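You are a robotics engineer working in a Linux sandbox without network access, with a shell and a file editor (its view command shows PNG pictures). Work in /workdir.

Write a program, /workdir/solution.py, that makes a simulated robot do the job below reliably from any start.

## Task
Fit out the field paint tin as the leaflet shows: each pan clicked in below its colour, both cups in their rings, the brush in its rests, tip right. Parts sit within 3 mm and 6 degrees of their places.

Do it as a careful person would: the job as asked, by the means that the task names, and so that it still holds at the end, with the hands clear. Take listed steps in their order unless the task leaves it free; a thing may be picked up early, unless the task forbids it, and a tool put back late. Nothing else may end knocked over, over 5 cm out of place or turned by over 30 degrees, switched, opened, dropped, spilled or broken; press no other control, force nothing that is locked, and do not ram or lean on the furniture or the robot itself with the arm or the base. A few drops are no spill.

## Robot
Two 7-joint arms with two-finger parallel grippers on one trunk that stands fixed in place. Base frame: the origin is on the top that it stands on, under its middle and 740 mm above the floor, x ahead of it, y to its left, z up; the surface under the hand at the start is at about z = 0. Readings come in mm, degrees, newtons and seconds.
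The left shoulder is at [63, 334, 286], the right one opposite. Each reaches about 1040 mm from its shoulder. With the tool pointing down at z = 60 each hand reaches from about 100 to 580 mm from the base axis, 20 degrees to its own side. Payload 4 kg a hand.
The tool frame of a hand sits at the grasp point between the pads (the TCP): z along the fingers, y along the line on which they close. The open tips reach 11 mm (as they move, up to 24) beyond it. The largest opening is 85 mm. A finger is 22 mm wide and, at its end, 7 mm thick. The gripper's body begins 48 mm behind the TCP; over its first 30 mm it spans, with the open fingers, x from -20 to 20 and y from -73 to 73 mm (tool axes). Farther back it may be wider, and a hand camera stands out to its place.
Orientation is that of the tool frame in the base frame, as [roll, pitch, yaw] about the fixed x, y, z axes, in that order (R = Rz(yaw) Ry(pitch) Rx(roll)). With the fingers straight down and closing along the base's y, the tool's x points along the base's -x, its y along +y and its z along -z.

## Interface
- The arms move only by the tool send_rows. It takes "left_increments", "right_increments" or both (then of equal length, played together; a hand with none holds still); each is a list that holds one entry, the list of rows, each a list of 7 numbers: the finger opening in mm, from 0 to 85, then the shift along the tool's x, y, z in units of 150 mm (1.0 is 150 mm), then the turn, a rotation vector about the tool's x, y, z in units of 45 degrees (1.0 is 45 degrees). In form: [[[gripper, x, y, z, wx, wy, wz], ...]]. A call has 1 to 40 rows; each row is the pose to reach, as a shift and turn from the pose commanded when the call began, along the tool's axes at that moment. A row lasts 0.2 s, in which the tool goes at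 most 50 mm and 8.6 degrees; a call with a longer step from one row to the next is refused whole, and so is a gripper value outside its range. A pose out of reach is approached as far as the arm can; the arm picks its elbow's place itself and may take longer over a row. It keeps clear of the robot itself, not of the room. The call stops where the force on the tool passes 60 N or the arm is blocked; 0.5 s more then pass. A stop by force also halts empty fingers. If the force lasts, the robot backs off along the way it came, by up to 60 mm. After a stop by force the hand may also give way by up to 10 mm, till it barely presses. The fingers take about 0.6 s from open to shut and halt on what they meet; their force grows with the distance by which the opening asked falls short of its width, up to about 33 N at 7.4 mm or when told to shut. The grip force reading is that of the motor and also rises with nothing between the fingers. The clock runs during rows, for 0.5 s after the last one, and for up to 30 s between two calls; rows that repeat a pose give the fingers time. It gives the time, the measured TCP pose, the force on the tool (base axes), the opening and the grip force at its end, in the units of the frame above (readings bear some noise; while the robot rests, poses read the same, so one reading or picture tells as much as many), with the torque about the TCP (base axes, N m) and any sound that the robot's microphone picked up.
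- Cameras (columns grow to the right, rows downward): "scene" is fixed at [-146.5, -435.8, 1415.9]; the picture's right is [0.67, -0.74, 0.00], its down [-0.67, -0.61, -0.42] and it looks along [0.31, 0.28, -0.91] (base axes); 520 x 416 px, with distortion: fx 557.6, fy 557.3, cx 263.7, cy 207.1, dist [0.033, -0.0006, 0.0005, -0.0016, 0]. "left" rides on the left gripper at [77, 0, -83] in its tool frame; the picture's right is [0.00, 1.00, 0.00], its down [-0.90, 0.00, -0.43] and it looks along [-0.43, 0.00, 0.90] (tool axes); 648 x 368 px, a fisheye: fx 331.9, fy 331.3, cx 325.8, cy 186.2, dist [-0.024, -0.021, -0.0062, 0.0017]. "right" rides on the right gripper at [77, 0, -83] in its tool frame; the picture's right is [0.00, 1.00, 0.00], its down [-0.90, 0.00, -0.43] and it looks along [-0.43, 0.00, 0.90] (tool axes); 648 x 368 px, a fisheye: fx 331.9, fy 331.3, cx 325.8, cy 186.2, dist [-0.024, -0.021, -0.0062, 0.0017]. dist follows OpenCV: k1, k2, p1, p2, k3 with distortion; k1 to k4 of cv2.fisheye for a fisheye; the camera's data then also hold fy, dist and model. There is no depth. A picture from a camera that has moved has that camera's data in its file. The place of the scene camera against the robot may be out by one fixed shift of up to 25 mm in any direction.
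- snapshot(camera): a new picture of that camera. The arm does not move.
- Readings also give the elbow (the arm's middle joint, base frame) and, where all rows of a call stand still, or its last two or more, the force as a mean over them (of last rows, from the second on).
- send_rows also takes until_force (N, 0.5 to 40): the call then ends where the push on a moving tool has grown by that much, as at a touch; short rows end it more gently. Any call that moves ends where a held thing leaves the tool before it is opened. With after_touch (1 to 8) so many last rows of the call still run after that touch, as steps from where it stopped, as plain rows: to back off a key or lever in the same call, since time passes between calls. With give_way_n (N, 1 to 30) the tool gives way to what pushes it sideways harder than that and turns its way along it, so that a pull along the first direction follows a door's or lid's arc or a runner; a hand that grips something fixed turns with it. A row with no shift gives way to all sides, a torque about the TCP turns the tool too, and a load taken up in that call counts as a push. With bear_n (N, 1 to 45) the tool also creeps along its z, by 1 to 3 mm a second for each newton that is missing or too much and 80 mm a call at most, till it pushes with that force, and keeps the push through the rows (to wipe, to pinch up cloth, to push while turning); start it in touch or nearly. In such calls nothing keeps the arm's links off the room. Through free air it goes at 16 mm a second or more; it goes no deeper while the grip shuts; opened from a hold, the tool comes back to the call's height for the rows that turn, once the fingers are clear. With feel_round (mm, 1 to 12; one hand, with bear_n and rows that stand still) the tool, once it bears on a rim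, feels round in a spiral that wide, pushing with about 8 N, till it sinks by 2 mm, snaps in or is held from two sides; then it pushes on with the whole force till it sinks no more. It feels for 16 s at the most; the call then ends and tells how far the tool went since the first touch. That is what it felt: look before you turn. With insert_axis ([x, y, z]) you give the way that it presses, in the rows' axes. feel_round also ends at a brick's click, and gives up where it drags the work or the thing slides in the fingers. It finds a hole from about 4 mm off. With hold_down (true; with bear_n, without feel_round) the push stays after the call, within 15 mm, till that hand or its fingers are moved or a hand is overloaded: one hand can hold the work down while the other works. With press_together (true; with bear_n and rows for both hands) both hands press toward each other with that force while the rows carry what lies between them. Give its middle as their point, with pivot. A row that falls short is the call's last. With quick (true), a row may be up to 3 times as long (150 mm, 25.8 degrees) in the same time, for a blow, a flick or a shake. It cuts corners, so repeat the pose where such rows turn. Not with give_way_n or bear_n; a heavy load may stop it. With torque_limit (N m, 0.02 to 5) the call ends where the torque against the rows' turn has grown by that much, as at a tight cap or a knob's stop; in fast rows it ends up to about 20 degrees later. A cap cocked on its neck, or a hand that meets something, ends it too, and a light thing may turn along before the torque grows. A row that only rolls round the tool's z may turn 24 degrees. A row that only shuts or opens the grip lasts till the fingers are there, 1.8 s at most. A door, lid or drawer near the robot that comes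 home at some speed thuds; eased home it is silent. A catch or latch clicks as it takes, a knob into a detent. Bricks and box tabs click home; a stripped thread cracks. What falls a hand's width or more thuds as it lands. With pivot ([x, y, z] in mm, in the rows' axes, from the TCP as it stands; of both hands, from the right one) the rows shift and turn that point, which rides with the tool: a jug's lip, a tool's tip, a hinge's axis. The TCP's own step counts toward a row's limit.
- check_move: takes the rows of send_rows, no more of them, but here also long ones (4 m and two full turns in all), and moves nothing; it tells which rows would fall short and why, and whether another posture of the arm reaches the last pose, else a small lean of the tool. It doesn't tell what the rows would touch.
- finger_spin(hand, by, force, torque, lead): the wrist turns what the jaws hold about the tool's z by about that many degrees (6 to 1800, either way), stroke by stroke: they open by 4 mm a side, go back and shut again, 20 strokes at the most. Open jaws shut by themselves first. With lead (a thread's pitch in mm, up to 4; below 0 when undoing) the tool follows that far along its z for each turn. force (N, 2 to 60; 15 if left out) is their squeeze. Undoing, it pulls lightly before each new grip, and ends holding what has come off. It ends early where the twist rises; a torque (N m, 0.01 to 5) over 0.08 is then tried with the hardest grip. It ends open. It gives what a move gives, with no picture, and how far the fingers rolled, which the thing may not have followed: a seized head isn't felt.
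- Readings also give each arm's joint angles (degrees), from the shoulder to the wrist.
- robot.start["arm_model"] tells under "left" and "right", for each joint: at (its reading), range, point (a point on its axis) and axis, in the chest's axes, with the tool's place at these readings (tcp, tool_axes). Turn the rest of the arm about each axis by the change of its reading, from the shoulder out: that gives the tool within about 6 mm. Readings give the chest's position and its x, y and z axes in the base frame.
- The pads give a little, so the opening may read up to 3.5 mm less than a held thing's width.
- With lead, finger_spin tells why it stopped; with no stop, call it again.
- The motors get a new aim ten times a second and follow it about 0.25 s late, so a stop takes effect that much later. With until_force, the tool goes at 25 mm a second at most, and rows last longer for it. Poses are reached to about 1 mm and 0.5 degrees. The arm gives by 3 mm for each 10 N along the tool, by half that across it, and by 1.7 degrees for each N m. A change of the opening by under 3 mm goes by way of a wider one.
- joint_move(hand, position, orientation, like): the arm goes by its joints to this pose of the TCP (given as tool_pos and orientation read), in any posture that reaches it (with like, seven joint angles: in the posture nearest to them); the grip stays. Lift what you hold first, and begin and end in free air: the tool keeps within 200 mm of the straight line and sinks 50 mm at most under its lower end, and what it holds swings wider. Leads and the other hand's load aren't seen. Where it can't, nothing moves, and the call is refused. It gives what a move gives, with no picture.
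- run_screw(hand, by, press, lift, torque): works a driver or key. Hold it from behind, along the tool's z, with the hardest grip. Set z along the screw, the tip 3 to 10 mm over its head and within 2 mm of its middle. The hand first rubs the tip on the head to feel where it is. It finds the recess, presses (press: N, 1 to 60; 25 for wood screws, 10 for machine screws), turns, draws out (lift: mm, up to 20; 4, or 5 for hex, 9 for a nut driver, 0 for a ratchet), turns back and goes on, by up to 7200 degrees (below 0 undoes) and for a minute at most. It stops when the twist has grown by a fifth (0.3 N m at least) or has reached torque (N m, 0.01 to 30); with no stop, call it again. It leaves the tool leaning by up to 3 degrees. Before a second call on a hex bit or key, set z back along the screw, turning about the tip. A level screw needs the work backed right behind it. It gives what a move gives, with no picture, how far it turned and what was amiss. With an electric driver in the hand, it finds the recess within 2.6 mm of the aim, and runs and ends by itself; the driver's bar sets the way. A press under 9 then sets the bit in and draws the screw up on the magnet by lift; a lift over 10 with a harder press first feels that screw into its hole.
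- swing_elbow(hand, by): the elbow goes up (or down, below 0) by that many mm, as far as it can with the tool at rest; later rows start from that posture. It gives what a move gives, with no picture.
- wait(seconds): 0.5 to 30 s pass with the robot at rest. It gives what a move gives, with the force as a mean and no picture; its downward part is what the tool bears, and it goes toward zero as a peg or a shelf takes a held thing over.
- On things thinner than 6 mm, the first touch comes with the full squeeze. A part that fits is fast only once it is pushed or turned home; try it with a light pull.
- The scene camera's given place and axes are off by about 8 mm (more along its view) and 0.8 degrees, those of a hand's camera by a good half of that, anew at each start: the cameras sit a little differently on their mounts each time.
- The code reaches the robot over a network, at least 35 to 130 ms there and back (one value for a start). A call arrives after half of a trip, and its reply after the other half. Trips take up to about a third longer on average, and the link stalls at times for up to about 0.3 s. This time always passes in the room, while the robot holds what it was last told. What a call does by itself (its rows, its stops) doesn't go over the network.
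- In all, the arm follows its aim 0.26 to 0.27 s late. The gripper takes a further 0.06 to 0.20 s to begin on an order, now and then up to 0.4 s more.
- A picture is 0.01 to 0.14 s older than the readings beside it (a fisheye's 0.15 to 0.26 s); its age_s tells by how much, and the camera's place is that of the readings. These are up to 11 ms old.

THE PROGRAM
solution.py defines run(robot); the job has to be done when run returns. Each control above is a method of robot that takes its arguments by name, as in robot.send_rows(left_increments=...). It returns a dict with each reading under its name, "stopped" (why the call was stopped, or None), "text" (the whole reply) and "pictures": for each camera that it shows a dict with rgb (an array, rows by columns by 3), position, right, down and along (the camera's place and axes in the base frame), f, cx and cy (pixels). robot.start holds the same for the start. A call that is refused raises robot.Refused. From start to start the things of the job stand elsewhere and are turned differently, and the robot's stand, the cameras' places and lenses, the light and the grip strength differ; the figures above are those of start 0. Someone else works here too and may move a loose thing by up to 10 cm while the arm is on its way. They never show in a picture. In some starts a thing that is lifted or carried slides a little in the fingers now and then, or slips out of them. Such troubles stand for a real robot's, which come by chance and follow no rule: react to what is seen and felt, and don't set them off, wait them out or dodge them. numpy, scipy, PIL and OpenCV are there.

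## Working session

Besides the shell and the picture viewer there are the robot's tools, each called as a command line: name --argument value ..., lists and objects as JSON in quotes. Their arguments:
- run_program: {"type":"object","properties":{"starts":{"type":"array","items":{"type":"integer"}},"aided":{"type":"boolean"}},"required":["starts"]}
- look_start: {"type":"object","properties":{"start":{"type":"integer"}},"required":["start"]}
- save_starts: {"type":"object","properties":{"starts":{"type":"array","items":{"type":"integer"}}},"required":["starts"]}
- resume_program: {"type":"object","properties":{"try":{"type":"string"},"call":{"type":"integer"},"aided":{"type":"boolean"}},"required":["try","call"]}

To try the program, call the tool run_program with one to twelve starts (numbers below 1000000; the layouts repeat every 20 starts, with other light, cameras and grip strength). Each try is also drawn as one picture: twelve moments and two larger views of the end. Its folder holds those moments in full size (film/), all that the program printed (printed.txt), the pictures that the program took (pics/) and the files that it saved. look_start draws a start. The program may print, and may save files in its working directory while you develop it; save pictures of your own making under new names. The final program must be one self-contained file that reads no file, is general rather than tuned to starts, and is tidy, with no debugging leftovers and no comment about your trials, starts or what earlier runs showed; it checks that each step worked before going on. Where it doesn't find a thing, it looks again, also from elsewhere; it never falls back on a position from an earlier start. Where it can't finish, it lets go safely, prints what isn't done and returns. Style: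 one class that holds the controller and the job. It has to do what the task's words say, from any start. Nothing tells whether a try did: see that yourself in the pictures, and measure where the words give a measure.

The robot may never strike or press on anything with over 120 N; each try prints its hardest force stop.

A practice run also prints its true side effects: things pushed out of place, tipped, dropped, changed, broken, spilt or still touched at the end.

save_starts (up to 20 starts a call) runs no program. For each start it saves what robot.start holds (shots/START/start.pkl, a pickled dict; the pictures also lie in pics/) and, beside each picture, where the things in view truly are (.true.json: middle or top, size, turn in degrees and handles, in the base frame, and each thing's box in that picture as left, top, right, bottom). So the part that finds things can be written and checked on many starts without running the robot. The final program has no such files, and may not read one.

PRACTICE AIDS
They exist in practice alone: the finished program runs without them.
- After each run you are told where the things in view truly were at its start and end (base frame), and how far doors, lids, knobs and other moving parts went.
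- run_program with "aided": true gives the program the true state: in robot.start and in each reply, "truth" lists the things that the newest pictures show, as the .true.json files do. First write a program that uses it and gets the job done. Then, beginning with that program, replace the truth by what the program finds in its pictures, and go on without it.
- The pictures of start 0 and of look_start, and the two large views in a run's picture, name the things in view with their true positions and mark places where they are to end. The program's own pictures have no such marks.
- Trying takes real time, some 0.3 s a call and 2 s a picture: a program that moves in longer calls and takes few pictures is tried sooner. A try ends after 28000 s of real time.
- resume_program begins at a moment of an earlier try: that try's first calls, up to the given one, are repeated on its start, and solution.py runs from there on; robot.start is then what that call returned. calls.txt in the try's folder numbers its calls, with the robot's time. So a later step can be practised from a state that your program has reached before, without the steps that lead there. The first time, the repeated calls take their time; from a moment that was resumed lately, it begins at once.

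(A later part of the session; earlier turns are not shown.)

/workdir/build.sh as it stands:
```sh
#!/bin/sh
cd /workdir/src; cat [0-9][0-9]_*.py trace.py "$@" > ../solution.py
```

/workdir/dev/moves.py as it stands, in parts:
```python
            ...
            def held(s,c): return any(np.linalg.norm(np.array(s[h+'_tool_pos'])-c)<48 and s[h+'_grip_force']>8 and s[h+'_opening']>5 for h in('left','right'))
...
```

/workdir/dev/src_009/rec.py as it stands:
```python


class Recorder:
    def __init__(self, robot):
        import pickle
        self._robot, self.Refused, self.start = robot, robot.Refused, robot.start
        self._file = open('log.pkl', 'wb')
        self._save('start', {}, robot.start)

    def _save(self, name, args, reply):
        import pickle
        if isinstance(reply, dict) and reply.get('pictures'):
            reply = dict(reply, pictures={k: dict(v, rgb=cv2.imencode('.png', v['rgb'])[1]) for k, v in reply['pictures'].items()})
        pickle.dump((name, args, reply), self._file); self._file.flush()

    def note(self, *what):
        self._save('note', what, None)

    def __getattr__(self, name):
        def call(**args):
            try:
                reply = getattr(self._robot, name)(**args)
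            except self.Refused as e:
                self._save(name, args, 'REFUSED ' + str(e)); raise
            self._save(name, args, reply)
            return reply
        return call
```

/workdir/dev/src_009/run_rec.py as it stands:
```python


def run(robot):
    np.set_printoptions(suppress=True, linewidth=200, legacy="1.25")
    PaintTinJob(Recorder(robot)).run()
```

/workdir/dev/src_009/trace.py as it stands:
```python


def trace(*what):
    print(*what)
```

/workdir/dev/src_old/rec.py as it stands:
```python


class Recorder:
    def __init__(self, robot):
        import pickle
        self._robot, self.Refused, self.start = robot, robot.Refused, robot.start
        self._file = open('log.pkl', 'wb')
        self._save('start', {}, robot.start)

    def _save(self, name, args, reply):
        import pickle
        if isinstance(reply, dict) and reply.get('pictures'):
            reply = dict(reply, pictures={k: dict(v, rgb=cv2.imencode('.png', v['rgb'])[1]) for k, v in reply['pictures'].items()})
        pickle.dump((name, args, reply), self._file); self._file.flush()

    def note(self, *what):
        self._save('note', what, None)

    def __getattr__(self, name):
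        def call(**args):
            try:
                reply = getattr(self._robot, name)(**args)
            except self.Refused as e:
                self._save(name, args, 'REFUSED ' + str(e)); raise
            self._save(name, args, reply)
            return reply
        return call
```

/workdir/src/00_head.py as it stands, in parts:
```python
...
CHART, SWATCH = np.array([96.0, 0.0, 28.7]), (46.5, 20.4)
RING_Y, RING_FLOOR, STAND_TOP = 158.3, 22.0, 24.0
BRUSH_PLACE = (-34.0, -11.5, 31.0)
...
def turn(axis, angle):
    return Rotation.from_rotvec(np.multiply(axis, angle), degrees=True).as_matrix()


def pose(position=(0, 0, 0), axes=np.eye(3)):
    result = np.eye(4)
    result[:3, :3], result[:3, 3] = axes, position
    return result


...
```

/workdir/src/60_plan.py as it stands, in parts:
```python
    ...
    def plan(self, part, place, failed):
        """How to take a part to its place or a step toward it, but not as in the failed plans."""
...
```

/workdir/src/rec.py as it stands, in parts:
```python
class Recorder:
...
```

```bash
cd /workdir; sed -i 's/RING_Y, RING_FLOOR, STAND_TOP = 158.3/RING_Y, RING_FLOOR, STAND_TOP = 159.0/' src/00_head.py; grep -n "RING_Y" src/*.py; ./build.sh rec.py run_rec.py; cd dev; python3 moves.py ../runs/013* 2>&1 | tail -30
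```

```text
src/00_head.py:23:RING_Y, RING_FLOOR, STAND_TOP = 159.0, 22.0, 24.0
src/00_head.py:246:    rows += [(f"{name} cup", "cup", (0, side * RING_Y, RING_FLOOR + HALF["cup"][2]), 26.0)
== ../runs/013_start120
   293 send_rows 678.5 [] stopped in row 2 (right hand): it sank and bears again, or is held from two sides; the com
== ../runs/013_start121
   263 send_rows 654.8 [] stopped in row 2 (right hand): it sank and bears again, or is held from two sides; the com
== ../runs/013_start124
   132 send_rows 332.3 [] stopped in row 2 (right hand): it sank and bears again, or is held from two sides; the com
   252 send_rows 672.0 [] stopped in row 2 (left hand): it sank and bears again, or is held from two sides; the comm
== ../runs/013_start126
   271 send_rows 651.8 [] stopped in row 2 (right hand): it sank and bears again, or is held from two sides; the com
== ../runs/013_start129
   262 send_rows 653.1 [] stopped in row 2 (right hand): it sank and bears again, or is held from two sides; the com
```

run_program --starts '[130,135,136,138,122,133]'

```text
start 130: the program ran to its end; ended at 659 s after 274 calls; force stops 0; side effects: none; picture: runs/014_start130/film.png
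truly, at the start (base frame, mm): water cup middle [460.0, 140.0, 35.0], turned -90.0 degrees; water cup middle [460.0, -400.0, 35.0], turned -90.0 degrees; pocket brush middle [349.0, -355.0, 30.0], turned -90.0 degrees; yellow paint pan middle [320.0, 180.0, 25.0], turned -83.0 degrees; orange paint pan middle [210.0, -391.0, 25.0], turned -132.0 degrees; red paint pan middle [262.0, 205.0, 25.0], turned -23.0 degrees; pink paint pan middle [390.0, 180.0, 25.0], turned -98.0 degrees; purple paint pan middle [380.0, -430.0, 25.0], turned -86.0 degrees; blue paint pan middle [418.0, 69.0, 25.0], turned -77.0 degrees; teal paint pan middle [197.0, 31.0, 25.0], turned -105.0 degrees; green paint pan middle [256.0, -482.0, 25.0], turned 79.0 degrees; brown paint pan middle [310.0, 110.0, 25.0], turned -93.0 degrees; field paint tin lid middle [423.0, -130.0, 28.0], turned to -0.0 degrees (shut 180.0, open 0.0); field paint tin middle [305.0, -130.0, 26.0], turned -90.0 degrees; drawing board middle [345.0, -130.0, 15.0], turned -90.0 degrees; paint tin leaflet middle [625.0, 170.0, 133.0], turned -91.0 degrees
truly, at the end (base frame, mm): water cup middle [304.0, 28.0, 39.0], turned -89.0 degrees; water cup middle [304.0, -289.0, 39.0], turned -89.0 degrees; pocket brush middle [270.0, -142.0, 31.0], turned 180.0 degrees; yellow paint pan middle [320.0, -26.0, 29.0], turned -90.0 degrees; orange paint pan middle [320.0, -52.0, 29.0], turned -90.0 degrees; red paint pan middle [320.0, -78.0, 29.0], turned -90.0 degrees; pink paint pan middle [320.0, -104.0, 29.0], turned -90.0 degrees; purple paint pan middle [320.0, -130.0, 29.0], turned -90.0 degrees; blue paint pan middle [320.0, -156.0, 29.0], turned -90.0 degrees; teal paint pan middle [320.0, -182.0, 29.0],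 turned -90.0 degrees; green paint pan middle [320.0, -208.0, 29.0], turned 90.0 degrees; brown paint pan middle [320.0, -234.0, 29.0], turned -90.0 degrees; paint tin leaflet middle [625.0, 170.0, 133.0], turned -91.0 degrees; blue painting shirt middle [633.0, -601.0, 38.0]; washing basket middle [627.0, -590.0, 30.0], turned -90.0 degrees
truly, parts that move: field paint tin lid turns from 180 (shut) to 0 (open) degrees: -0 at the start, -0 to -0 on the way, -0 at the end
] [-0. -0.  1.] 2 45 0.97
  fit pan [ 256. -483.   25.] [-0. -0.  1.] 2 44 0.96
  fit pan [ 210. -392.   25.] [-0.  0.  1.] 3 60 0.94
  fit pan [320. 180.  25.] [-0.  0.  1.] 2 46 0.95
  fit pan [419.  69.  25.] [-0. -0.  1.] 2 41 0.97
  fit pan [198.  30.  25.] [ 0. -0.  1.] 3 53 0.88
  fit pan [311. 110.  25.] [-0.  0.  1.] 3 55 0.97
plan pan 1 117.8 left None [320. 180.  25.] [-0.  0.  1.] lean 0 cost 1
  confirm [-0.  -0.3  0. ] 0.1 34 0.98
  press [ 0.2 -0.   0.1] True
plan pan 2 157.9 left None [ 210. -392.   25.] [-0.  0.  1.] lean 5 cost 43
  confirm [0.3 0.1 0.1] 0.1 32 0.97
  press [-0.1  0.1 -0.4] True
plan pan 3 188.7 left None [263. 205.  25.] [ 0. -0.  1.] lean 5 cost 9
  confirm [-0.   0.1  0. ] 0.3 34 0.98
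  press [-0.1 -0.5  0.5] True
plan pan 4 240.3 left None [390. 180.  25.] [ 0. -0.  1.] lean 0 cost 3
  confirm [0.1 0.  0. ] 0.1 34 0.98
  press [-0.4  0.2  0.1] True
plan pan 5 265.2 right None [ 380. -431.   25.] [-0. -0.  1.] lean 0 cost 2
  confirm [ 0.2 -0.2 -0. ] 0.1 30 0.97
  press [ 0.  -0.1 -0. ] True
plan pan 6 306.6 left None [419.  69.  25.] [-0. -0.  1.] lean 0 cost 1
  confirm [-0.1 -0.1 -0. ] 0.3 34 0.98
  press [-0.4 -0.6 -0. ] True
plan pan 7 349.8 left None [198.  30.  25.] [ 0. -0.  1.] lean 0 cost 4
  confirm [-0.1  0.1  0.1] 0.2 34 0.98
  press [-0.2 -0.1 -0.4] True
plan pan 8 374.6 right None [ 256. -483.   25.] [-0. -0.  1.] lean 0 cost 1
  confirm [ 0.3 -0.3 -0. ] 0.2 27 0.9
  press [-0.1 -0.4  0.2] True
plan pan 9 415.6 left None [311. 110.  25.] [-0.  0.  1.] lean 0 cost 2
  confirm [0.1 0.  0. ] 0.2 33 0.98
  press [-0.1  0.1 -0.1] True
inspect ('pan 5', 0.82, [0.4, -0.2, -0.4]) ('pan 1', 0.91, [0.6, -0.5, -0.3]) [('pan 9', 0.95, [0.3, 0.2, 0.3])]
plan left cup 479.6 left None [460. 140.  35.] [ 0. -0.  1.] lean 0 cost 2
  confirm [0.2 0.1 0.1] 0.4 28 0.9
  press [ 0.4 -0.   4. ] False
  press [ 1.6 -1.6 -0.2] False
plan right cup 533.9 right None [ 460. -401.   35.] [ 0. -0.  1.] lean 0 cost 2
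  confirm [ 0.  -0.2 -0.1] 0.8 28 0.91
  tin [ 304.66 -131.63    0.08] -0.16 15.9 0.94
  press [-0.7 -0.1 -0.1] False
inspect ('pan 4', 0.74, [0.6, -0.1, -0.5]) ('left cup', 0.97, [0.9, -0.9, -0.6]) [('right cup', 0.97, [-0.0, 0.4, -0.4])]
plan brush 592.7 right None [ 348. -356.   30.] [-0.  0.  1.] lean 0 cost -5
  confirm [ 0.3  0.2 -0.6] 0.2 33 0.79
  press [ 0.4 -0.  -1.6] False
inspect ('pan 4', 0.77, [0.4, 0.0, -0.7]) ('brush', 0.89, [-0.2, -0.0, -1.0]) [('brush', 0.89, [-0.2, -0.0, -1.0])]
The tin is fitted out.

start 135: the program ran to its end; ended at 702 s after 274 calls; force stops 0; side effects: none; picture: runs/014_start135/film.png
truly, at the start (base frame, mm): water cup middle [460.0, 190.0, 35.0], turned -90.0 degrees; water cup middle [460.0, -350.0, 35.0], turned -90.0 degrees; pocket brush middle [349.0, -305.0, 30.0], turned -90.0 degrees; yellow paint pan middle [320.0, 230.0, 25.0], turned -83.0 degrees; orange paint pan middle [221.0, -409.0, 25.0], turned -69.0 degrees; red paint pan middle [213.0, 220.0, 25.0], turned -118.0 degrees; pink paint pan middle [390.0, 230.0, 25.0], turned -98.0 degrees; purple paint pan middle [380.0, -380.0, 25.0], turned -86.0 degrees; blue paint pan middle [380.0, 160.0, 25.0], turned -90.0 degrees; teal paint pan middle [144.0, 122.0, 7.0], turned -4.0 degrees; green paint pan middle [262.0, -455.0, 25.0], turned -82.0 degrees; brown paint pan middle [310.0, 160.0, 25.0], turned -93.0 degrees; field paint tin lid middle [423.0, -80.0, 28.0], turned to -0.0 degrees (shut 180.0, open 0.0); field paint tin middle [305.0, -80.0, 26.0], turned -90.0 degrees; drawing board middle [345.0, -80.0, 15.0], turned -90.0 degrees; paint tin leaflet middle [624.0, 219.0, 133.0], turned -90.0 degrees
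truly, at the end (base frame, mm): water cup middle [304.0, 79.0, 39.0], turned -88.0 degrees; water cup middle [304.0, -240.0, 39.0], turned -89.0 degrees; pocket brush middle [270.0, -92.0, 31.0], turned -180.0 degrees; yellow paint pan middle [320.0, 23.0, 29.0], turned -90.0 degrees; orange paint pan middle [320.0, -3.0, 29.0], turned -90.0 degrees; red paint pan middle [320.0, -29.0, 29.0], turned -90.0 degrees; pink paint pan middle [320.0, -55.0, 29.0], turned -90.0 degrees; purple paint pan middle [320.0, -81.0, 29.0], turned -90.0 degrees; brown paint pan middle [320.0, -185.0, 29.0], turned -90.0 degrees; paint tin leaflet middle [624.0, 219.0, 133.0], turned -90.0 degrees; blue painting shirt middle [633.0, -551.0, 38.0]; washing basket middle [627.0, -540.0, 30.0], turned -90.0 degrees; field paint tin lid middle [423.0, -81.0, 28.0], turned to -0.0 degrees (shut 180.0, open 0.0); field paint tin middle [304.0, -81.0, 26.0], turned -90.0 degrees; drawing board middle [345.0, -80.0, 15.0], turned -90.0 degrees
truly, parts that move: field paint tin lid turns from 180 (shut) to 0 (open) degrees: -0 at the start, -0 to -0 on the way, -0 at the end
1.] 2 43 0.98
  fit pan [390. 230.  25.] [ 0. -0.  1.] 2 42 0.96
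  fit pan [ 221. -409.   25.] [0. 0. 1.] 2 49 0.98
  fit pan [ 262. -455.   25.] [-0.  0.  1.] 2 40 0.95
  fit pan [213. 220.  25.] [-0.  0.  1.] 3 60 0.93
  fit pan [320. 231.  25.] [-0. -0.  1.] 2 47 0.96
  fit pan [144. 122.   7.] [-0. -0.  1.] 1 23 0.97
  fit pan [310. 161.  25.] [-0.  0.  1.] 3 54 0.96
plan pan 1 123.5 left None [320. 231.  25.] [-0. -0.  1.] lean 0 cost 1
  confirm [ 0.1 -0.1 -0. ] 0.1 34 0.98
  press [ 0.3  0.1 -0.5] True
plan pan 2 162.9 right None [ 221. -409.   25.] [0. 0. 1.] lean 15 cost 23
  confirm [ 0.4 -0.3 -0.2] 0.1 26 0.87
  press [-0.1 -0.4 -0. ] True
plan pan 3 205.1 right None [213. 220.  25.] [-0.  0.  1.] lean 0 cost 29
  confirm [ 0.6 -0.3 -0.1] 0.1 33 0.97
  press [ 0.5 -0.3 -0.5] True
plan pan 4 255.1 left None [390. 230.  25.] [ 0. -0.  1.] lean 0 cost 3
  confirm [ 0.1  0.2 -0. ] 0.2 34 0.98
  press [-0.   0.   0.1] True
plan pan 5 297.2 right None [ 380. -380.   25.] [-0. -0.  1.] lean 0 cost 2
  confirm [ 0.3 -0.1 -0. ] 0.2 30 0.92
  press [ 0.1 -0.3 -0.1] True
plan pan 6 338.4 left None [380. 160.  25.] [-0. -0.  1.] lean 0 cost 2
  confirm [ 0.1  0.2 -0.1] 0.1 35 0.98
  press [ 0.2  0.4 -0.6] True
plan pan 7 381.0 left None [144. 122.   7.] [-0. -0.  1.] lean 10 cost 17
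  confirm [-0.1 -0.  -0.1] 0.3 33 0.98
  press [ 0.5 -0.1 -0. ] True
plan pan 8 434.1 right None [ 262. -455.   25.] [-0.  0.  1.] lean 5 cost 9
  confirm [ 0.7 -0.3 -0.2] 0.2 24 0.8
  press [ 0.1 -0.4 -0.4] True
plan pan 9 475.0 left None [310. 161.  25.] [-0.  0.  1.] lean 0 cost 2
  confirm [ 0.3 -0.   0.1] 0.5 34 0.98
  press [0.3 0.7 0. ] True
inspect ('pan 5', 0.83, [0.5, -0.2, 0.0]) ('pan 4', 0.85, [0.6, -0.2, -0.0]) [('pan 9', 0.94, [0.5, -0.2, -0.2])]
plan left cup 536.7 left None [460. 190.  35.] [0. 0. 1.] lean 0 cost 2
  confirm [0.3 0.4 0.1] 0.2 27 0.88
  press [ 0.9 -0.3  1.8] False
plan right cup 571.9 right None [ 460. -350.   35.] [0. 0. 1.] lean 0 cost 2
  confirm [ 0.2 -0.5  0. ] 0.8 28 0.89
  tin [304.2  -80.49   0.19] -0.0 16.6 0.9
  press [-0.2 -0.3 -0.3] False
inspect ('pan 5', 0.77, [0.4, -0.0, -0.5]) ('pan 6', 0.82, [0.4, -0.0, -0.6]) [('right cup', 0.95, [0.2, -0.3, -0.6])]
plan brush 629.8 right None [ 348. -305.   30.] [-0. -0.  1.] lean 0 cost -5
  confirm [ 0.8 -0.1 -0.3] 0.6 34 0.78
  press [ 0.1 -0.4 -0.3] False
inspect ('pan 5', 0.76, [0.8, -0.0, -0.2]) ('pan 5', 0.76, [0.8, -0.0, -0.2]) [('brush', 0.83, [0.5, 0.3, -0.2])]
The tin is fitted out.

start 136: the program ran to its end; ended at 1092 s after 453 calls; force stops 0; side effects: none; picture: runs/014_start136/film.png
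truly, at the start (base frame, mm): water cup middle [410.0, 140.0, 35.0], turned -90.0 degrees; water cup middle [410.0, -400.0, 35.0], turned -90.0 degrees; pocket brush middle [299.0, -355.0, 30.0], turned -90.0 degrees; yellow paint pan middle [181.0, 243.0, 25.0], turned -126.0 degrees; orange paint pan middle [150.0, -469.0, 25.0], turned -83.0 degrees; red paint pan middle [101.0, 169.0, 7.0], turned 5.0 degrees; pink paint pan middle [340.0, 180.0, 25.0], turned -98.0 degrees; purple paint pan middle [330.0, -430.0, 25.0], turned -86.0 degrees; blue paint pan middle [330.0, 110.0, 25.0], turned -90.0 degrees; teal paint pan middle [149.0, 53.0, 25.0], turned -28.0 degrees; green paint pan middle [209.0, -483.0, 25.0], turned 70.0 degrees; brown paint pan middle [216.0, 149.0, 25.0], turned 27.0 degrees; field paint tin lid middle [373.0, -130.0, 28.0], turned to -0.0 degrees (shut 180.0, open 0.0); drawing board middle [295.0, -130.0, 15.0], turned -90.0 degrees; paint tin leaflet middle [583.0, 148.0, 133.0], turned -90.0 degrees; field paint tin middle [255.0, -130.0, 26.0], turned -90.0 degrees
truly, at the end (base frame, mm): water cup middle [255.0, 29.0, 39.0], turned 117.0 degrees; water cup middle [254.0, -288.0, 39.0], turned 0.0 degrees; pocket brush middle [221.0, -140.0, 31.0], turned -180.0 degrees; orange paint pan middle [271.0, -51.0, 29.0], turned -90.0 degrees; red paint pan middle [271.0, -77.0, 29.0], turned 90.0 degrees; pink paint pan middle [271.0, -103.0, 29.0], turned -90.0 degrees; purple paint pan middle [271.0, -129.0, 29.0], turned -90.0 degrees; blue paint pan middle [271.0, -155.0, 29.0], turned -90.0 degrees; teal paint pan middle [271.0, -181.0, 29.0], turned -90.0 degrees; green paint pan middle [271.0, -207.0, 29.0], turned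 -90.0 degrees; brown paint pan middle [271.0, -233.0, 29.0], turned -90.0 degrees; blue painting shirt middle [583.0, -601.0, 38.0]; paint tin leaflet middle [583.0, 148.0, 133.0], turned -90.0 degrees; washing basket middle [577.0, -590.0, 30.0], turned -90.0 degrees; yellow painting shirt middle [571.0, -289.0, 38.0]; washing basket middle [577.0, -300.0, 30.0], turned -90.0 degrees
truly, parts that move: field paint tin lid turns from 180 (shut) to 0 (open) degrees: -0 at the start, -0 to -0 on the way, -0 at the end
] 0.4 32 0.98
  press [-0.3 -0.2  3. ] True
plan pan 4 519.2 left None [340. 181.  25.] [ 0. -0.  1.] lean 0 cost 3
  confirm [-0.2 -0.1 -0. ] 0.1 32 0.98
  press [ 0.1 -0.  -0.1] True
plan pan 5 561.9 right None [ 330. -430.   25.] [-0. -0.  1.] lean 0 cost 2
  confirm [ 0.  -0.3 -0. ] 0.0 29 0.95
  press [-0.1 -0.4  0.1] True
plan pan 6 603.1 left None [330. 111.  25.] [-0.  0.  1.] lean 0 cost 2
  confirm [-0.2 -0.1 -0.1] 0.2 32 0.98
  press [ 0.4  0.  -0.1] True
plan pan 7 645.4 left None [149.  54.  25.] [-0.  0.  1.] lean 0 cost 2
  confirm [ 0.1 -0.1 -0. ] 0.3 32 0.97
  press [ 0.5 -0.5 -0.3] True
plan pan 8 696.1 right None [ 210. -483.   25.] [-0. -0.  1.] lean 10 cost 13
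  confirm [-0.4 -0.3  0. ] 0.2 27 0.92
  press [ 0.1 -0.7 -0.1] True
plan pan 9 737.7 left None [216. 150.  25.] [-0. -0.  1.] lean 5 cost 14
  confirm [0.1 0.  0. ] 0.0 31 0.97
  press [ 0.2 -1.5 -0.3] True
inspect ('pan 5', 0.78, [0.4, -0.1, -1.0]) ('pan 1', 0.92, [0.4, 0.4, -1.0]) [('pan 9', 0.92, [0.4, -0.5, -0.9])]
plan left cup 802.2 left None [410. 141.  35.] [0. 0. 1.] lean 0 cost 2
  confirm [0.1 0.1 0.1] 0.7 24 0.86
travel stopped stopped (left hand): the held thing left the tool; the commanded pose is now the measured one
A cup slipped out of the left hand.
  fit cup [306. 135.  38.] [0. 1. 0.] 3 37 0.93
examine cup [306. 135.  38.] [([306.0, 135.0, 38.0], [-0.0, 1.0, 0.0], 34, 0.84), ([306.0, 135.0, 38.0], [-0.0, 1.0, -0.0], 33, 0.83)]
plan left cup 879.3 left 0 [306. 135.  38.] [-0.  1.  0.] lean 30 cost 62 [354. 121.  35.] [0. 0. 1.]
  confirm [ 1.8 -0.1  0.1] 2.5 6 0.58
travel stopped stopped (left hand): the held thing left the tool; the commanded pose is now the measured one
A cup slipped out of the left hand.
  fit cup [348. 117.  35.] [0. 0. 1.] 3 77 0.93
plan left cup 933.3 left None [348. 117.  35.] [0. 0. 1.] lean 0 cost 2
  confirm [-0.1  0.2  0. ] 0.1 29 0.94
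  press [ 0.5 -0.3  3.9] False
  press [-0.1 -0.7 -0.3] False
plan right cup 977.8 right None [ 410. -400.   35.] [0. 0. 1.] lean 10 cost 15
  confirm [-0.5 -0.5 -0. ] 0.4 26 0.9
  press [ 0.5 -0.5  0.1] False
inspect ('pan 4', 0.85, [0.5, 0.1, -0.3]) ('pan 1', 0.91, [0.6, 0.2, -0.4]) [('right cup', 0.96, [0.2, 0.1, -0.6])]
plan brush 1038.3 right None [ 299. -355.   30.] [-0.  0.  1.] lean 7 cost 4
  confirm [ 0.5  0.3 -0.6] 0.2 35 0.81
  press [ 0.1 -0.7 -1.1] False
inspect ('brush', 0.82, [0.7, 0.8, -0.4]) ('brush', 0.82, [0.7, 0.8, -0.4]) [('brush', 0.82, [0.7, 0.8, -0.4])]
The tin is fitted out.

start 138: the program ran to its end; ended at 751 s after 296 calls; force stops 0; side effects: none; picture: runs/014_start138/film.png
truly, at the start (base frame, mm): water cup middle [410.0, 90.0, 35.0], turned -90.0 degrees; water cup middle [410.0, -450.0, 35.0], turned -90.0 degrees; pocket brush middle [299.0, -405.0, 30.0], turned -90.0 degrees; yellow paint pan middle [270.0, 130.0, 25.0], turned -83.0 degrees; orange paint pan middle [190.0, -505.0, 25.0], turned -26.0 degrees; red paint pan middle [204.0, 157.0, 25.0], turned -2.0 degrees; pink paint pan middle [340.0, 130.0, 25.0], turned -98.0 degrees; purple paint pan middle [330.0, -480.0, 25.0], turned -86.0 degrees; blue paint pan middle [359.0, 17.0, 25.0], turned -106.0 degrees; teal paint pan middle [109.0, 28.0, 7.0], turned -16.0 degrees; green paint pan middle [260.0, -480.0, 25.0], turned -82.0 degrees; brown paint pan middle [221.0, 103.0, 25.0], turned -19.0 degrees; paint tin leaflet middle [574.0, 156.0, 133.0], turned -90.0 degrees; field paint tin lid middle [373.0, -180.0, 28.0], turned to -0.0 degrees (shut 180.0, open 0.0); field paint tin middle [255.0, -180.0, 26.0], turned -90.0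 degrees; drawing board middle [295.0, -180.0, 15.0], turned -90.0 degrees
truly, at the end (base frame, mm): water cup middle [254.0, -21.0, 39.0], turned -91.0 degrees; water cup middle [254.0, -338.0, 39.0], turned 0.0 degrees; pocket brush middle [220.0, -190.0, 31.0], turned 180.0 degrees; yellow paint pan middle [270.0, -75.0, 29.0], turned -90.0 degrees; orange paint pan middle [270.0, -101.0, 29.0], turned 90.0 degrees; red paint pan middle [270.0, -127.0, 29.0], turned -90.0 degrees; pink paint pan middle [270.0, -153.0, 29.0], turned -90.0 degrees; purple paint pan middle [270.0, -179.0, 29.0], turned -90.0 degrees; blue paint pan middle [270.0, -205.0, 29.0], turned -90.0 degrees; teal paint pan middle [270.0, -231.0, 29.0], turned -90.0 degrees; green paint pan middle [270.0, -257.0, 29.0], turned 90.0 degrees; brown paint pan middle [270.0, -283.0, 29.0], turned -91.0 degrees; paint tin leaflet middle [574.0, 156.0, 133.0], turned -90.0 degrees; blue painting shirt middle [583.0, -651.0, 38.0]; washing basket middle [577.0, -640.0, 30.0], turned -90.0 degrees; yellow painting shirt middle [572.0, -339.0, 38.0]
truly, parts that move: field paint tin lid turns from 180 (shut) to 0 (open) degrees: -0 at the start, -0 to -0 on the way, -0 at the end
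5.] [-0.  0.  1.] 3 65 0.99
  fit pan [ 260. -479.   25.] [-0. -0.  1.] 3 56 0.95
  fit pan [109.  28.   7.] [ 0. -0.  1.] 2 40 0.98
  fit pan [270. 131.  25.] [ 0. -0.  1.] 2 46 0.97
  fit pan [359.  18.  25.] [-0. -0.  1.] 2 40 0.98
plan pan 1 113.3 left None [270. 131.  25.] [ 0. -0.  1.] lean 0 cost 8
  confirm [-0.2 -0.1  0. ] 0.1 32 0.98
  press [ 0.3  0.3 -0.1] True
plan pan 2 154.3 right None [ 190. -504.   25.] [-0. -0.  1.] lean 5 cost 14
  confirm [-0.  -0.1 -0. ] 0.0 31 0.98
  press [ 0.4 -0.7 -0.2] True
plan pan 3 202.7 left None [204. 157.  25.] [-0.  0.  1.] lean 5 cost 18
  confirm [-0.  -0.   0.1] 0.2 31 0.97
  press [ 0.7  0.2 -0.2] True
plan pan 4 257.4 left None [340. 131.  25.] [ 0. -0.  1.] lean 0 cost 3
  confirm [-0.   0.1 -0.1] 0.3 31 0.97
  press [ 0.7  0.1 -0.2] True
plan pan 5 282.6 right None [ 330. -479.   25.] [-0. -0.  1.] lean 0 cost 2
  confirm [ 0.1 -0.2  0. ] 0.6 28 0.95
  press [ 0.8 -0.1 -0.1] True
plan pan 6 323.7 left None [359.  18.  25.] [-0. -0.  1.] lean 0 cost 4
  confirm [-0.3 -0.1 -0.1] 0.1 31 0.97
  press [ 0.9 -0.2 -0.3] True
plan pan 7 366.1 left 0 [109.  28.   7.] [ 0. -0.  1.] lean 30 cost 46 [154.  11.  25.] [0. 0. 1.]
  confirm [0.1 0.1 0. ] 0.0 27 0.97
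  confirm [ 0.3 -0.3  0. ] 0.2 30 0.98
plan pan 7 409.3 left None [154.  11.  25.] [-0.  0.  1.] lean 0 cost -1
  confirm [-0.1 -0.   0. ] 0.3 31 0.97
  press [1.  0.1 0.4] True
plan pan 8 448.5 right None [ 260. -479.   25.] [-0. -0.  1.] lean 10 cost 16
  confirm [-0.1 -0.1  0.1] 0.4 28 0.96
  press [ 0.5 -1.1 -0.3] True
plan pan 9 489.9 left None [221. 103.  25.] [-0.  0.  1.] lean 0 cost 3
  confirm [-0.2  0.3  0.1] 0.2 30 0.98
  press [ 1.1  0.6 -0.2] True
inspect ('pan 4', 0.74, [0.5, -0.1, -0.7]) ('pan 3', 0.82, [0.5, 0.1, -1.0]) [('pan 9', 0.93, [0.5, -0.0, -0.4])]
plan left cup 564.6 left None [410.  91.  35.] [ 0. -0.  1.] lean 0 cost 2
  confirm [-0.2  0.2 -0. ] 0.7 26 0.9
  press [-0.2 -0.5 -0. ] False
plan right cup 623.9 right None [ 410. -449.   35.] [ 0. -0.  1.] lean 10 cost 15
  confirm [ 0.2 -0.3 -0. ] 0.1 27 0.93
  press [-0.6  0.2 -0.3] False
inspect ('pan 4', 0.75, [0.3, -0.0, -0.9]) ('pan 3', 0.82, [0.5, 0.2, -1.2]) [('right cup', 0.97, [-0.5, -0.1, -0.8])]
plan brush 678.8 right None [ 298. -404.   30.] [-0.  0.  1.] lean 10 cost 8
  confirm [ 0.1 -0.1  0. ] 0.2 35 0.81
  press [0.5 0.3 0.1] False
inspect ('pan 4', 0.78, [0.4, 0.0, -0.9]) ('pan 7', 0.88, [0.4, -0.3, -1.3]) [('brush', 0.9, [0.2, 0.4, -0.7])]
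The tin is fitted out.

start 122: the program ran to its end; ended at 762 s after 344 calls; force stops 0; side effects: none; picture: runs/014_start122/film.png
truly, at the start (base frame, mm): water cup middle [416.0, 97.0, 35.0], turned -111.0 degrees; water cup middle [410.0, -350.0, 35.0], turned -90.0 degrees; pocket brush middle [299.0, -305.0, 30.0], turned -90.0 degrees; yellow paint pan middle [200.0, 205.0, 25.0], turned 88.0 degrees; orange paint pan middle [183.0, -339.0, 25.0], turned 66.0 degrees; red paint pan middle [148.0, 259.0, 25.0], turned 35.0 degrees; pink paint pan middle [340.0, 230.0, 25.0], turned -98.0 degrees; purple paint pan middle [330.0, -380.0, 25.0], turned -86.0 degrees; blue paint pan middle [356.0, 123.0, 25.0], turned -140.0 degrees; teal paint pan middle [99.0, 136.0, 7.0], turned 180.0 degrees; green paint pan middle [260.0, -380.0, 25.0], turned -82.0 degrees; brown paint pan middle [260.0, 160.0, 25.0], turned -93.0 degrees; field paint tin lid middle [373.0, -80.0, 28.0], turned to -0.0 degrees (shut 180.0, open 0.0); paint tin leaflet middle [580.0, 220.0, 133.0], turned -90.0 degrees; drawing board middle [295.0, -80.0, 15.0], turned -90.0 degrees; field paint tin middle [255.0, -80.0, 26.0], turned -90.0 degrees
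truly, at the end (base frame, mm): water cup middle [255.0, 78.0, 39.0], turned -111.0 degrees; water cup middle [255.0, -240.0, 39.0], turned 30.0 degrees; pocket brush middle [221.0, -91.0, 31.0], turned -180.0 degrees; yellow paint pan middle [271.0, 23.0, 29.0], turned 90.0 degrees; orange paint pan middle [271.0, -3.0, 29.0], turned 90.0 degrees; red paint pan middle [271.0, -29.0, 29.0], turned 90.0 degrees; pink paint pan middle [271.0, -55.0, 29.0], turned -90.0 degrees; purple paint pan middle [271.0, -81.0, 29.0], turned -90.0 degrees; blue paint pan middle [271.0, -107.0, 29.0], turned -90.0 degrees; green paint pan middle [271.0, -159.0, 29.0], turned 90.0 degrees; brown paint pan middle [271.0, -185.0, 29.0], turned -90.0 degrees; paint tin leaflet middle [580.0, 220.0, 133.0], turned -90.0 degrees; blue painting shirt middle [583.0, -551.0, 38.0]; washing basket middle [577.0, -540.0, 30.0], turned -90.0 degrees; field paint tin lid middle [373.0, -81.0, 28.0], turned to -0.0 degrees (shut 180.0, open 0.0); drawing board middle [295.0, -80.0, 15.0], turned -90.0 degrees
truly, parts that move: field paint tin lid turns from 180 (shut) to 0 (open) degrees: -0 at the start, -0 to -0 on the way, -0 at the end
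] [0. 0. 1.] lean 10 cost 47
  confirm [-0.1  1.  -0. ] 0.2 32 0.97
  press [0.1 0.1 0.2] True
plan pan 3 183.9 left 0 [148. 259.  25.] [-0.  0.  1.] lean 30 cost 35 [415. 270.  25.] [0. 0. 1.]
  confirm [-0.1  0.4 -0. ] 0.1 31 0.97
  confirm [ 0.3  0.2 -0.1] 0.3 31 0.98
plan pan 3 211.1 left None [415. 270.  25.] [0. 0. 1.] lean 0 cost 8
  confirm [0.2 0.2 0. ] 0.2 32 0.98
  press [-0.2  0.2 -0.1] True
plan pan 4 243.9 left None [340. 230.  25.] [ 0. -0.  1.] lean 0 cost 3
  confirm [0.1 0.1 0. ] 0.1 33 0.98
  press [ 0.4 -0.2 -0.3] True
plan pan 5 269.8 right None [ 330. -380.   25.] [-0. -0.  1.] lean 0 cost 2
  confirm [ 0.2  0.1 -0. ] 0.2 24 0.84
  press [ 0.1 -0.6 -0.3] True
plan pan 6 313.4 left None [356. 123.  25.] [-0. -0.  1.] lean 0 cost 7
  confirm [-0.2 -0.1 -0. ] 0.1 32 0.98
  press [-0.   0.1  0.1] True
examine pan [100. 136.   7.] [([99.0, 136.0, 7.0], [-0.0, -0.0, -1.0], 27, 0.84)]
plan pan 7 376.0 left 1 [ 99. 136.   7.] [-0. -0. -1.] lean 45 cost 62 [395. 190.  29.] [1. 0. 0.]
  confirm [ 0.1  0.4 -0.1] 0.6 13 0.93
  confirm [ 0.5  3.5 -0. ] 0.6 9 0.87
plan pan 7 419.6 left 0 [395. 193.  29.] [ 1. -0.  0.] lean 45 cost 59 [395. 190.  25.] [0. 0. 1.]
  confirm [-0.2 -2.6 -0.1] 0.5 20 0.95
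  confirm [1.3 0.5 0. ] 0.5 20 0.78
plan pan 7 461.5 left None [396. 190.  25.] [-0. -0.  1.] lean 0 cost 2
  confirm [ 0.3 -0.6 -0. ] 0.3 33 0.98
  press [-0.1  0.1 -0.1] True
plan pan 8 490.9 right None [ 261. -380.   25.] [0. 0. 1.] lean 15 cost 22
  confirm [-0.2  0.2 -0. ] 0.0 26 0.92
  press [-0.   0.4 -0.1] True
plan pan 9 532.4 left None [260. 160.  25.] [-0.  0.  1.] lean 0 cost 2
  confirm [ 0.1 -0.2 -0. ] 0.2 33 0.98
  press [ 0.4 -0.4 -0.2] True
inspect ('pan 5', 0.85, [0.4, -0.1, -0.3]) ('pan 8', 0.93, [0.7, -0.1, -0.4]) [('pan 9', 0.92, [0.6, -0.1, -0.4])]
plan left cup 589.8 left None [416.  98.  35.] [ 0. -0.  1.] lean 0 cost 2
  confirm [ 0.2 -0.3  0. ] 0.7 25 0.86
  press [-0.1  0.2 -0.2] False
plan right cup 626.9 right None [ 410. -350.   35.] [0. 0. 1.] lean 5 cost 8
  confirm [-0.3 -0.   0.1] 0.2 24 0.86
  press [0.3 0.2 0.4] False
inspect ('pan 5', 0.75, [0.4, 0.0, -0.7]) ('pan 7', 0.88, [0.5, -0.3, -0.8]) [('right cup', 0.98, [-0.0, -0.7, -0.4])]
plan brush 686.7 right None [ 299. -305.   30.] [-0. -0.  1.] lean 5 cost 1
  confirm [ 0.9  0.1 -0.3] 0.4 35 0.83
  press [ 0.3 -0.  -0.8] False
inspect ('pan 5', 0.77, [0.1, -0.0, -0.8]) ('right cup', 0.94, [-0.4, -1.1, -0.6]) [('brush', 0.86, [0.0, 0.8, -0.8])]
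The tin is fitted out.

start 133: the program ran to its end; ended at 798 s after 365 calls; force stops 0; side effects: none; picture: runs/014_start133/film.png
truly, at the start (base frame, mm): water cup middle [461.0, 69.0, 35.0], turned -117.0 degrees; water cup middle [460.0, -400.0, 35.0], turned -90.0 degrees; pocket brush middle [349.0, -355.0, 30.0], turned -90.0 degrees; yellow paint pan middle [320.0, 180.0, 25.0], turned -83.0 degrees; orange paint pan middle [154.0, -468.0, 7.0], turned 6.0 degrees; red paint pan middle [219.0, 161.0, 25.0], turned -159.0 degrees; pink paint pan middle [390.0, 180.0, 25.0], turned -98.0 degrees; purple paint pan middle [380.0, -430.0, 25.0], turned -86.0 degrees; blue paint pan middle [398.0, 63.0, 25.0], turned -72.0 degrees; teal paint pan middle [158.0, 71.0, 7.0], turned 22.0 degrees; green paint pan middle [226.0, -491.0, 25.0], turned -131.0 degrees; brown paint pan middle [344.0, 81.0, 25.0], turned -105.0 degrees; field paint tin lid middle [423.0, -130.0, 28.0], turned to -0.0 degrees (shut 180.0, open 0.0); field paint tin middle [305.0, -130.0, 26.0], turned -90.0 degrees; drawing board middle [345.0, -130.0, 15.0], turned -90.0 degrees; paint tin leaflet middle [630.0, 170.0, 133.0], turned -90.0 degrees
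truly, at the end (base frame, mm): water cup middle [304.0, 29.0, 39.0], turned -119.0 degrees; water cup middle [305.0, -290.0, 39.0], turned -89.0 degrees; pocket brush middle [270.0, -142.0, 31.0], turned -180.0 degrees; yellow paint pan middle [320.0, -26.0, 29.0], turned -90.0 degrees; orange paint pan middle [320.0, -52.0, 29.0], turned 90.0 degrees; red paint pan middle [320.0, -78.0, 29.0], turned 90.0 degrees; pink paint pan middle [320.0, -104.0, 29.0], turned -90.0 degrees; purple paint pan middle [320.0, -130.0, 29.0], turned -89.0 degrees; blue paint pan middle [320.0, -156.0, 29.0], turned -89.0 degrees; teal paint pan middle [320.0, -182.0, 29.0], turned 90.0 degrees; green paint pan middle [320.0, -208.0, 29.0], turned -90.0 degrees; brown paint pan middle [320.0, -234.0, 29.0], turned -90.0 degrees; paint tin leaflet middle [630.0, 170.0, 133.0], turned -90.0 degrees; blue painting shirt middle [633.0, -601.0, 38.0]; washing basket middle [627.0, -590.0, 30.0], turned -90.0 degrees
truly, parts that move: field paint tin lid turns from 180 (shut) to 0 (open) degrees: -0 at the start, -0 to -0 on the way, -0 at the end
 confirm [-0.7 -1.  -0.3] 0.7 13 0.61
  confirm [-2.1 -1.9 -0. ] 0.0 30 0.97
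plan pan 2 257.5 right None [ 282. -442.   25.] [-0. -0.  1.] lean 0 cost -1
  confirm [-0.1 -0.5 -0. ] 0.2 31 0.97
  press [ 0.8 -0.5 -0.1] True
plan pan 3 287.4 left None [218. 161.  25.] [-0.  0.  1.] lean 5 cost 13
  confirm [0.2 0.2 0. ] 0.1 28 0.88
  press [ 0.9  0.3 -0.2] True
plan pan 4 338.9 left None [389. 180.  25.] [ 0. -0.  1.] lean 0 cost 3
  confirm [-0.1  0.6 -0. ] 0.1 33 0.98
  press [ 1.1 -0.3 -0.3] True
plan pan 5 363.5 right None [ 379. -429.   25.] [-0. -0.  1.] lean 0 cost 2
  confirm [ 0.5 -0.2 -0. ] 0.1 31 0.95
  press [ 1.1  0.4 -0.3] True
plan pan 6 404.2 left None [397.  63.  25.] [-0. -0.  1.] lean 0 cost 3
  confirm [-0.3  0.5 -0.1] 0.0 32 0.98
A pan slipped out of the left hand.
  gone cup [460.  69.  35.]
  fit cup [463. 140.  35.] [0. 0. 1.] 3 71 0.95
  fit pan [393.  46.  25.] [0. 0. 1.] 3 84 0.98
plan pan 6 458.8 left None [393.  46.  25.] [0. 0. 1.] lean 0 cost 0
  confirm [ 0.  -0.2  0. ] 0.2 32 0.98
  press [ 1.3  0.4 -0.2] True
plan pan 7 485.5 left 0 [157.  71.   7.] [-0.  0.  1.] lean 0 cost 29 [203.  60.  25.] [0. 0. 1.]
  confirm [ 0.5  0.5 -0.1] 0.1 30 0.97
  confirm [-1.2  0.3 -0.1] 0.1 33 0.98
plan pan 7 513.6 left None [202.  61.  25.] [-0. -0.  1.] lean 0 cost -1
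  confirm [-0.2 -0.  -0.1] 0.2 32 0.97
  press [ 1.3 -0.4  3.1] True
plan pan 8 536.0 right None [ 225. -490.   25.] [-0.  0.  1.] lean 15 cost 19
  confirm [ 0.1 -0.6 -0. ] 0.2 30 0.95
  press [ 1.3 -0.8 -0.2] True
plan pan 9 576.3 left None [343.  81.  25.] [-0. -0.  1.] lean 0 cost 4
  confirm [-0.4  0.5 -0. ] 0.1 32 0.98
  press [ 1.3 -0.3 -0.1] True
inspect ('pan 4', 0.9, [0.4, 0.1, -0.6]) ('pan 2', 0.92, [0.4, 0.3, -0.9]) [('pan 9', 0.95, [0.5, -0.0, -0.7])]
plan left cup 634.8 left None [463. 140.  35.] [0. 0. 1.] lean 0 cost 2
  confirm [ 0.1 -0.   0. ] 0.4 26 0.9
  press [ 0.3  0.4 -0.1] False
plan right cup 669.5 right None [ 459. -399.   35.] [0. 0. 1.] lean 0 cost 2
  confirm [ 0.3 -0.7 -0. ] 0.1 28 0.9
  press [ 0.  -0.4  3.7] False
  press [ 2.4 -3.2  0. ] False
inspect ('pan 4', 0.79, [0.7, -0.1, -0.2]) ('right cup', 0.94, [0.8, -1.4, -0.3]) [('right cup', 0.94, [0.8, -1.4, -0.3])]
plan brush 734.7 right None [ 348. -355.   30.] [0. 0. 1.] lean 0 cost -5
  confirm [ 0.6  0.1 -0.4] 0.3 34 0.79
  press [-0.   0.3 -1. ] False
inspect ('pan 4', 0.75, [0.3, 0.0, -0.3]) ('right cup', 0.94, [0.5, -1.4, -0.5]) [('brush', 0.84, [0.0, 0.4, -0.5])]
The tin is fitted out.
```

```bash
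cd /workdir; head -50 runs/014_start136/printed.txt | cut -c1-220; cd dev; python3 moves.py ../runs/014* 2>&1 | cut -c1-200; sed -n 1,30p ../runs/014_start133/printed.txt | cut -c1-200 | tail -16
```

```text
tin right [ 255.21 -129.8     0.38] 0.01 [-3.62  3.35 -3.66 -0.1  -0.13  0.33]
tin left [ 254.89 -129.1     0.37] 0.04 [ 1.64  2.39 -4.32 -0.29  0.57  0.07]
  fit cup [ 410. -400.   35.] [0. 0. 1.] 1 22 0.95
  fit cup [410. 141.  35.] [0. 0. 1.] 1 22 0.96
  fit brush [ 299. -355.   30.] [-0.  0.  1.] 2 58 0.83
  fit pan [ 151. -469.   25.] [0. 0. 1.] 2 45 0.98
  fit pan [ 210. -483.   25.] [-0. -0.  1.] 2 48 0.98
  fit pan [ 330. -430.   25.] [-0. -0.  1.] 2 46 0.98
  fit pan [340. 181.  25.] [ 0. -0.  1.] 2 41 0.97
  fit pan [101. 170.   7.] [-0.  0.  1.] 3 51 0.93
  fit pan [330. 111.  25.] [-0.  0.  1.] 1 25 0.97
  fit pan [216. 150.  25.] [-0. -0.  1.] 3 65 0.97
  fit pan [181. 244.  25.] [ 0. -0.  1.] 3 54 0.93
  fit pan [149.  54.  25.] [-0.  0.  1.] 3 57 0.97
plan pan 1 111.8 left 0 [181. 244.  25.] [ 0. -0.  1.] lean 30 cost 36 [415. 221.  25.] [0. 0. 1.]
  confirm [ 0.   0.1 -0. ] 0.1 30 0.98
  confirm [-0.1  1.  -0. ] 0.0 30 0.97
plan pan 1 161.2 left None [415. 222.  25.] [0. 0. 1.] lean 0 cost 8
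  confirm [ 0.2 -0.2 -0.1] 0.1 32 0.98
  press [ 0.3  0.1 -0.1] True
plan pan 2 192.4 right None [ 151. -469.   25.] [0. 0. 1.] lean 15 cost 22
  confirm [-0.5 -0.3 -0. ] 0.2 23 0.85
  press [ 0.1 -0.5  0. ] True
plan pan 3 233.9 right None [101. 170.   7.] [-0.  0.  1.] lean 0 cost 34
  confirm [ 0.3 -0.3  0.1] 0.2 30 0.97
A pan slipped out of the right hand.
  fit pan [107. 177.  11.] [-1.  0. -0.] 3 39 0.91
examine pan [107. 177.  11.] [([107.0, 177.0, 11.0], [-1.0, 0.0, -0.0], 42, 0.88), ([107.0, 177.0, 10.0], [-1.0, 0.0, -0.0], 37, 0.9)]
plan pan 3 302.3 right 1 [107. 177.  11.] [-1.  0. -0.] lean 0 cost 92 [ 395. -480.   29.] [-1.  0.  0.]
  confirm [ 0.5 -0.8 -0.1] 0.2 24 0.93
  confirm [ 0.2 -0.1 -0.2] 0.4 21 0.78
plan pan 3 352.7 right 0 [ 395. -480.   29.] [-1.  0. -0.] lean 30 cost 48 [ 395. -480.   25.] [0. 0. 1.]
  confirm [-0.1  0.5 -0.3] 1.1 13 0.62
refused right [ 386. -494.   98.] [ 376. -490.  159.]
  confirm [-0.1  0.1 -0. ] 0.1 28 0.95
plan pan 3 391.8 right None [ 395. -479.   25.] [ 0. -0.  1.] lean 0 cost 2
  confirm [0.2 0.4 0. ] 0.3 30 0.96
travel stopped stopped (right hand): the held thing left the tool; the commanded pose is now the measured one
A pan slipped out of the right hand.
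  fit pan [ 412. -303.   25.] [ 0. -0.  1.] 2 27 0.84
plan pan 3 482.9 right None [ 412. -303.   25.] [ 0. -0.  1.] lean 0 cost 0
  confirm [-0.   0.1 -0. ] 0.4 32 0.98
  press [-0.3 -0.2  3. ] True
plan pan 4 519.2 left None [340. 181.  25.] [ 0. -0.  1.] lean 0 cost 3
  confirm [-0.2 -0.1 -0. ] 0.1 32 0.98
  press [ 0.1 -0.  -0.1] True
plan pan 5 561.9 right None [ 330. -430.   25.] [-0. -0.  1.] lean 0 cost 2
  confirm [ 0.  -0.3 -0. ] 0.0 29 0.95
  press [-0.1 -0.4  0.1] True
plan pan 6 603.1 left None [330. 111.  25.] [-0.  0.  1.] lean 0 cost 2
== ../runs/014_start122
== ../runs/014_start130
== ../runs/014_start133
   199 send_rows 435.7 [] stopped in row 10 (left hand): the held thing left the tool; the commanded pose is now the
   331 send_rows 716.2 [] stopped in row 2 (right hand): it sank and bears again, or is held from two sides; the com
== ../runs/014_start135
== ../runs/014_start136
   111 send_rows 256.0 [] stopped in row 14 (right hand): the held thing left the tool; the commanded pose is now th
   185 joint_move 424.8 [] stopped (right hand): the held thing left the tool; the commanded pose is now the measured
   342 joint_move 829.6 [] stopped (left hand): the held thing left the tool; the commanded pose is now the measured 
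   373 joint_move 908.4 [] stopped (left hand): the held thing left the tool; the commanded pose is now the measured 
== ../runs/014_start138
plan pan 1 114.6 left None [319. 180.  25.] [-0. -0.  1.] lean 0 cost 1
  confirm [-0.4  0.4 -0. ] 0.0 32 0.98
  press [ 0.5  0.1 -0.1] True
examine pan [ 154. -468.    7.] [([153.0, -468.0, 6.0], [-0.0, 0.0, -1.0], 29, 0.88), ([153.0, -468.0, 7.0], [-0.0, 0.0, -1.0], 27, 0.83)]
plan pan 2 175.8 right 1 [ 153. -468.    6.] [-0.  0. -1.] lean 31 cost 81 [ 284. -440.   29.] [ 1. -0.  0.]
  confirm [-1.8 -0.3 -0.2] 0.6 7 0.61
  confirm [0.6 2.2 0. ] 1.6 12 0.91
plan pan 2 218.4 right 0 [ 285. -438.   29.] [ 1. -0.  0.] lean 30 cost 48 [ 284. -440.   25.] [0. 0. 1.]
  confirm [-0.7 -1.  -0.3] 0.7 13 0.61
  confirm [-2.1 -1.9 -0. ] 0.0 30 0.97
plan pan 2 257.5 right None [ 282. -442.   25.] [-0. -0.  1.] lean 0 cost -1
  confirm [-0.1 -0.5 -0. ] 0.2 31 0.97
  press [ 0.8 -0.5 -0.1] True
plan pan 3 287.4 left None [218. 161.  25.] [-0.  0.  1.] lean 5 cost 13
  confirm [0.2 0.2 0. ] 0.1 28 0.88
  press [ 0.9  0.3 -0.2] True
```

```bash
cd /workdir; cat > src/run_slide.py <<'E'


class Slider(PaintTinJob):
    # false belief about the grip: shift along tool x, along tool z, turn about tool y
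    SLIDES = {"pan 1": (5, 0, 0), "pan 2": (-3, 0, 9), "pan 4": (0, 5, 0), "pan 5": (8, 0, 0), "left cup": (5, 0, 0), "right cup": (0, 0, 8), "brush": (5, 0, 0)}

    def get_ready(self):
        super().get_ready()
        for place in self.places:
            place.slide = self.SLIDES.get(place.name)
            place.tries = 0 if place.slide else 99

    def seat(self, plan, place):
        if place.slide:
            x, z, a = place.slide
            place.slide = None
            load = self.held[plan.hand]
            load.grip = pose((x, 0, z), turn(Y, a)) @ load.grip
            print("SLIDE", place.name, x, z, a)
        return super().seat(plan, place)


def run(robot):
    np.set_printoptions(suppress=True, linewidth=200, legacy="1.25")
    Recorder.LIMIT = 1600
    Slider(Recorder(robot)).run()
E
./build.sh rec.py run_slide.py
```

```text
(no output)
```

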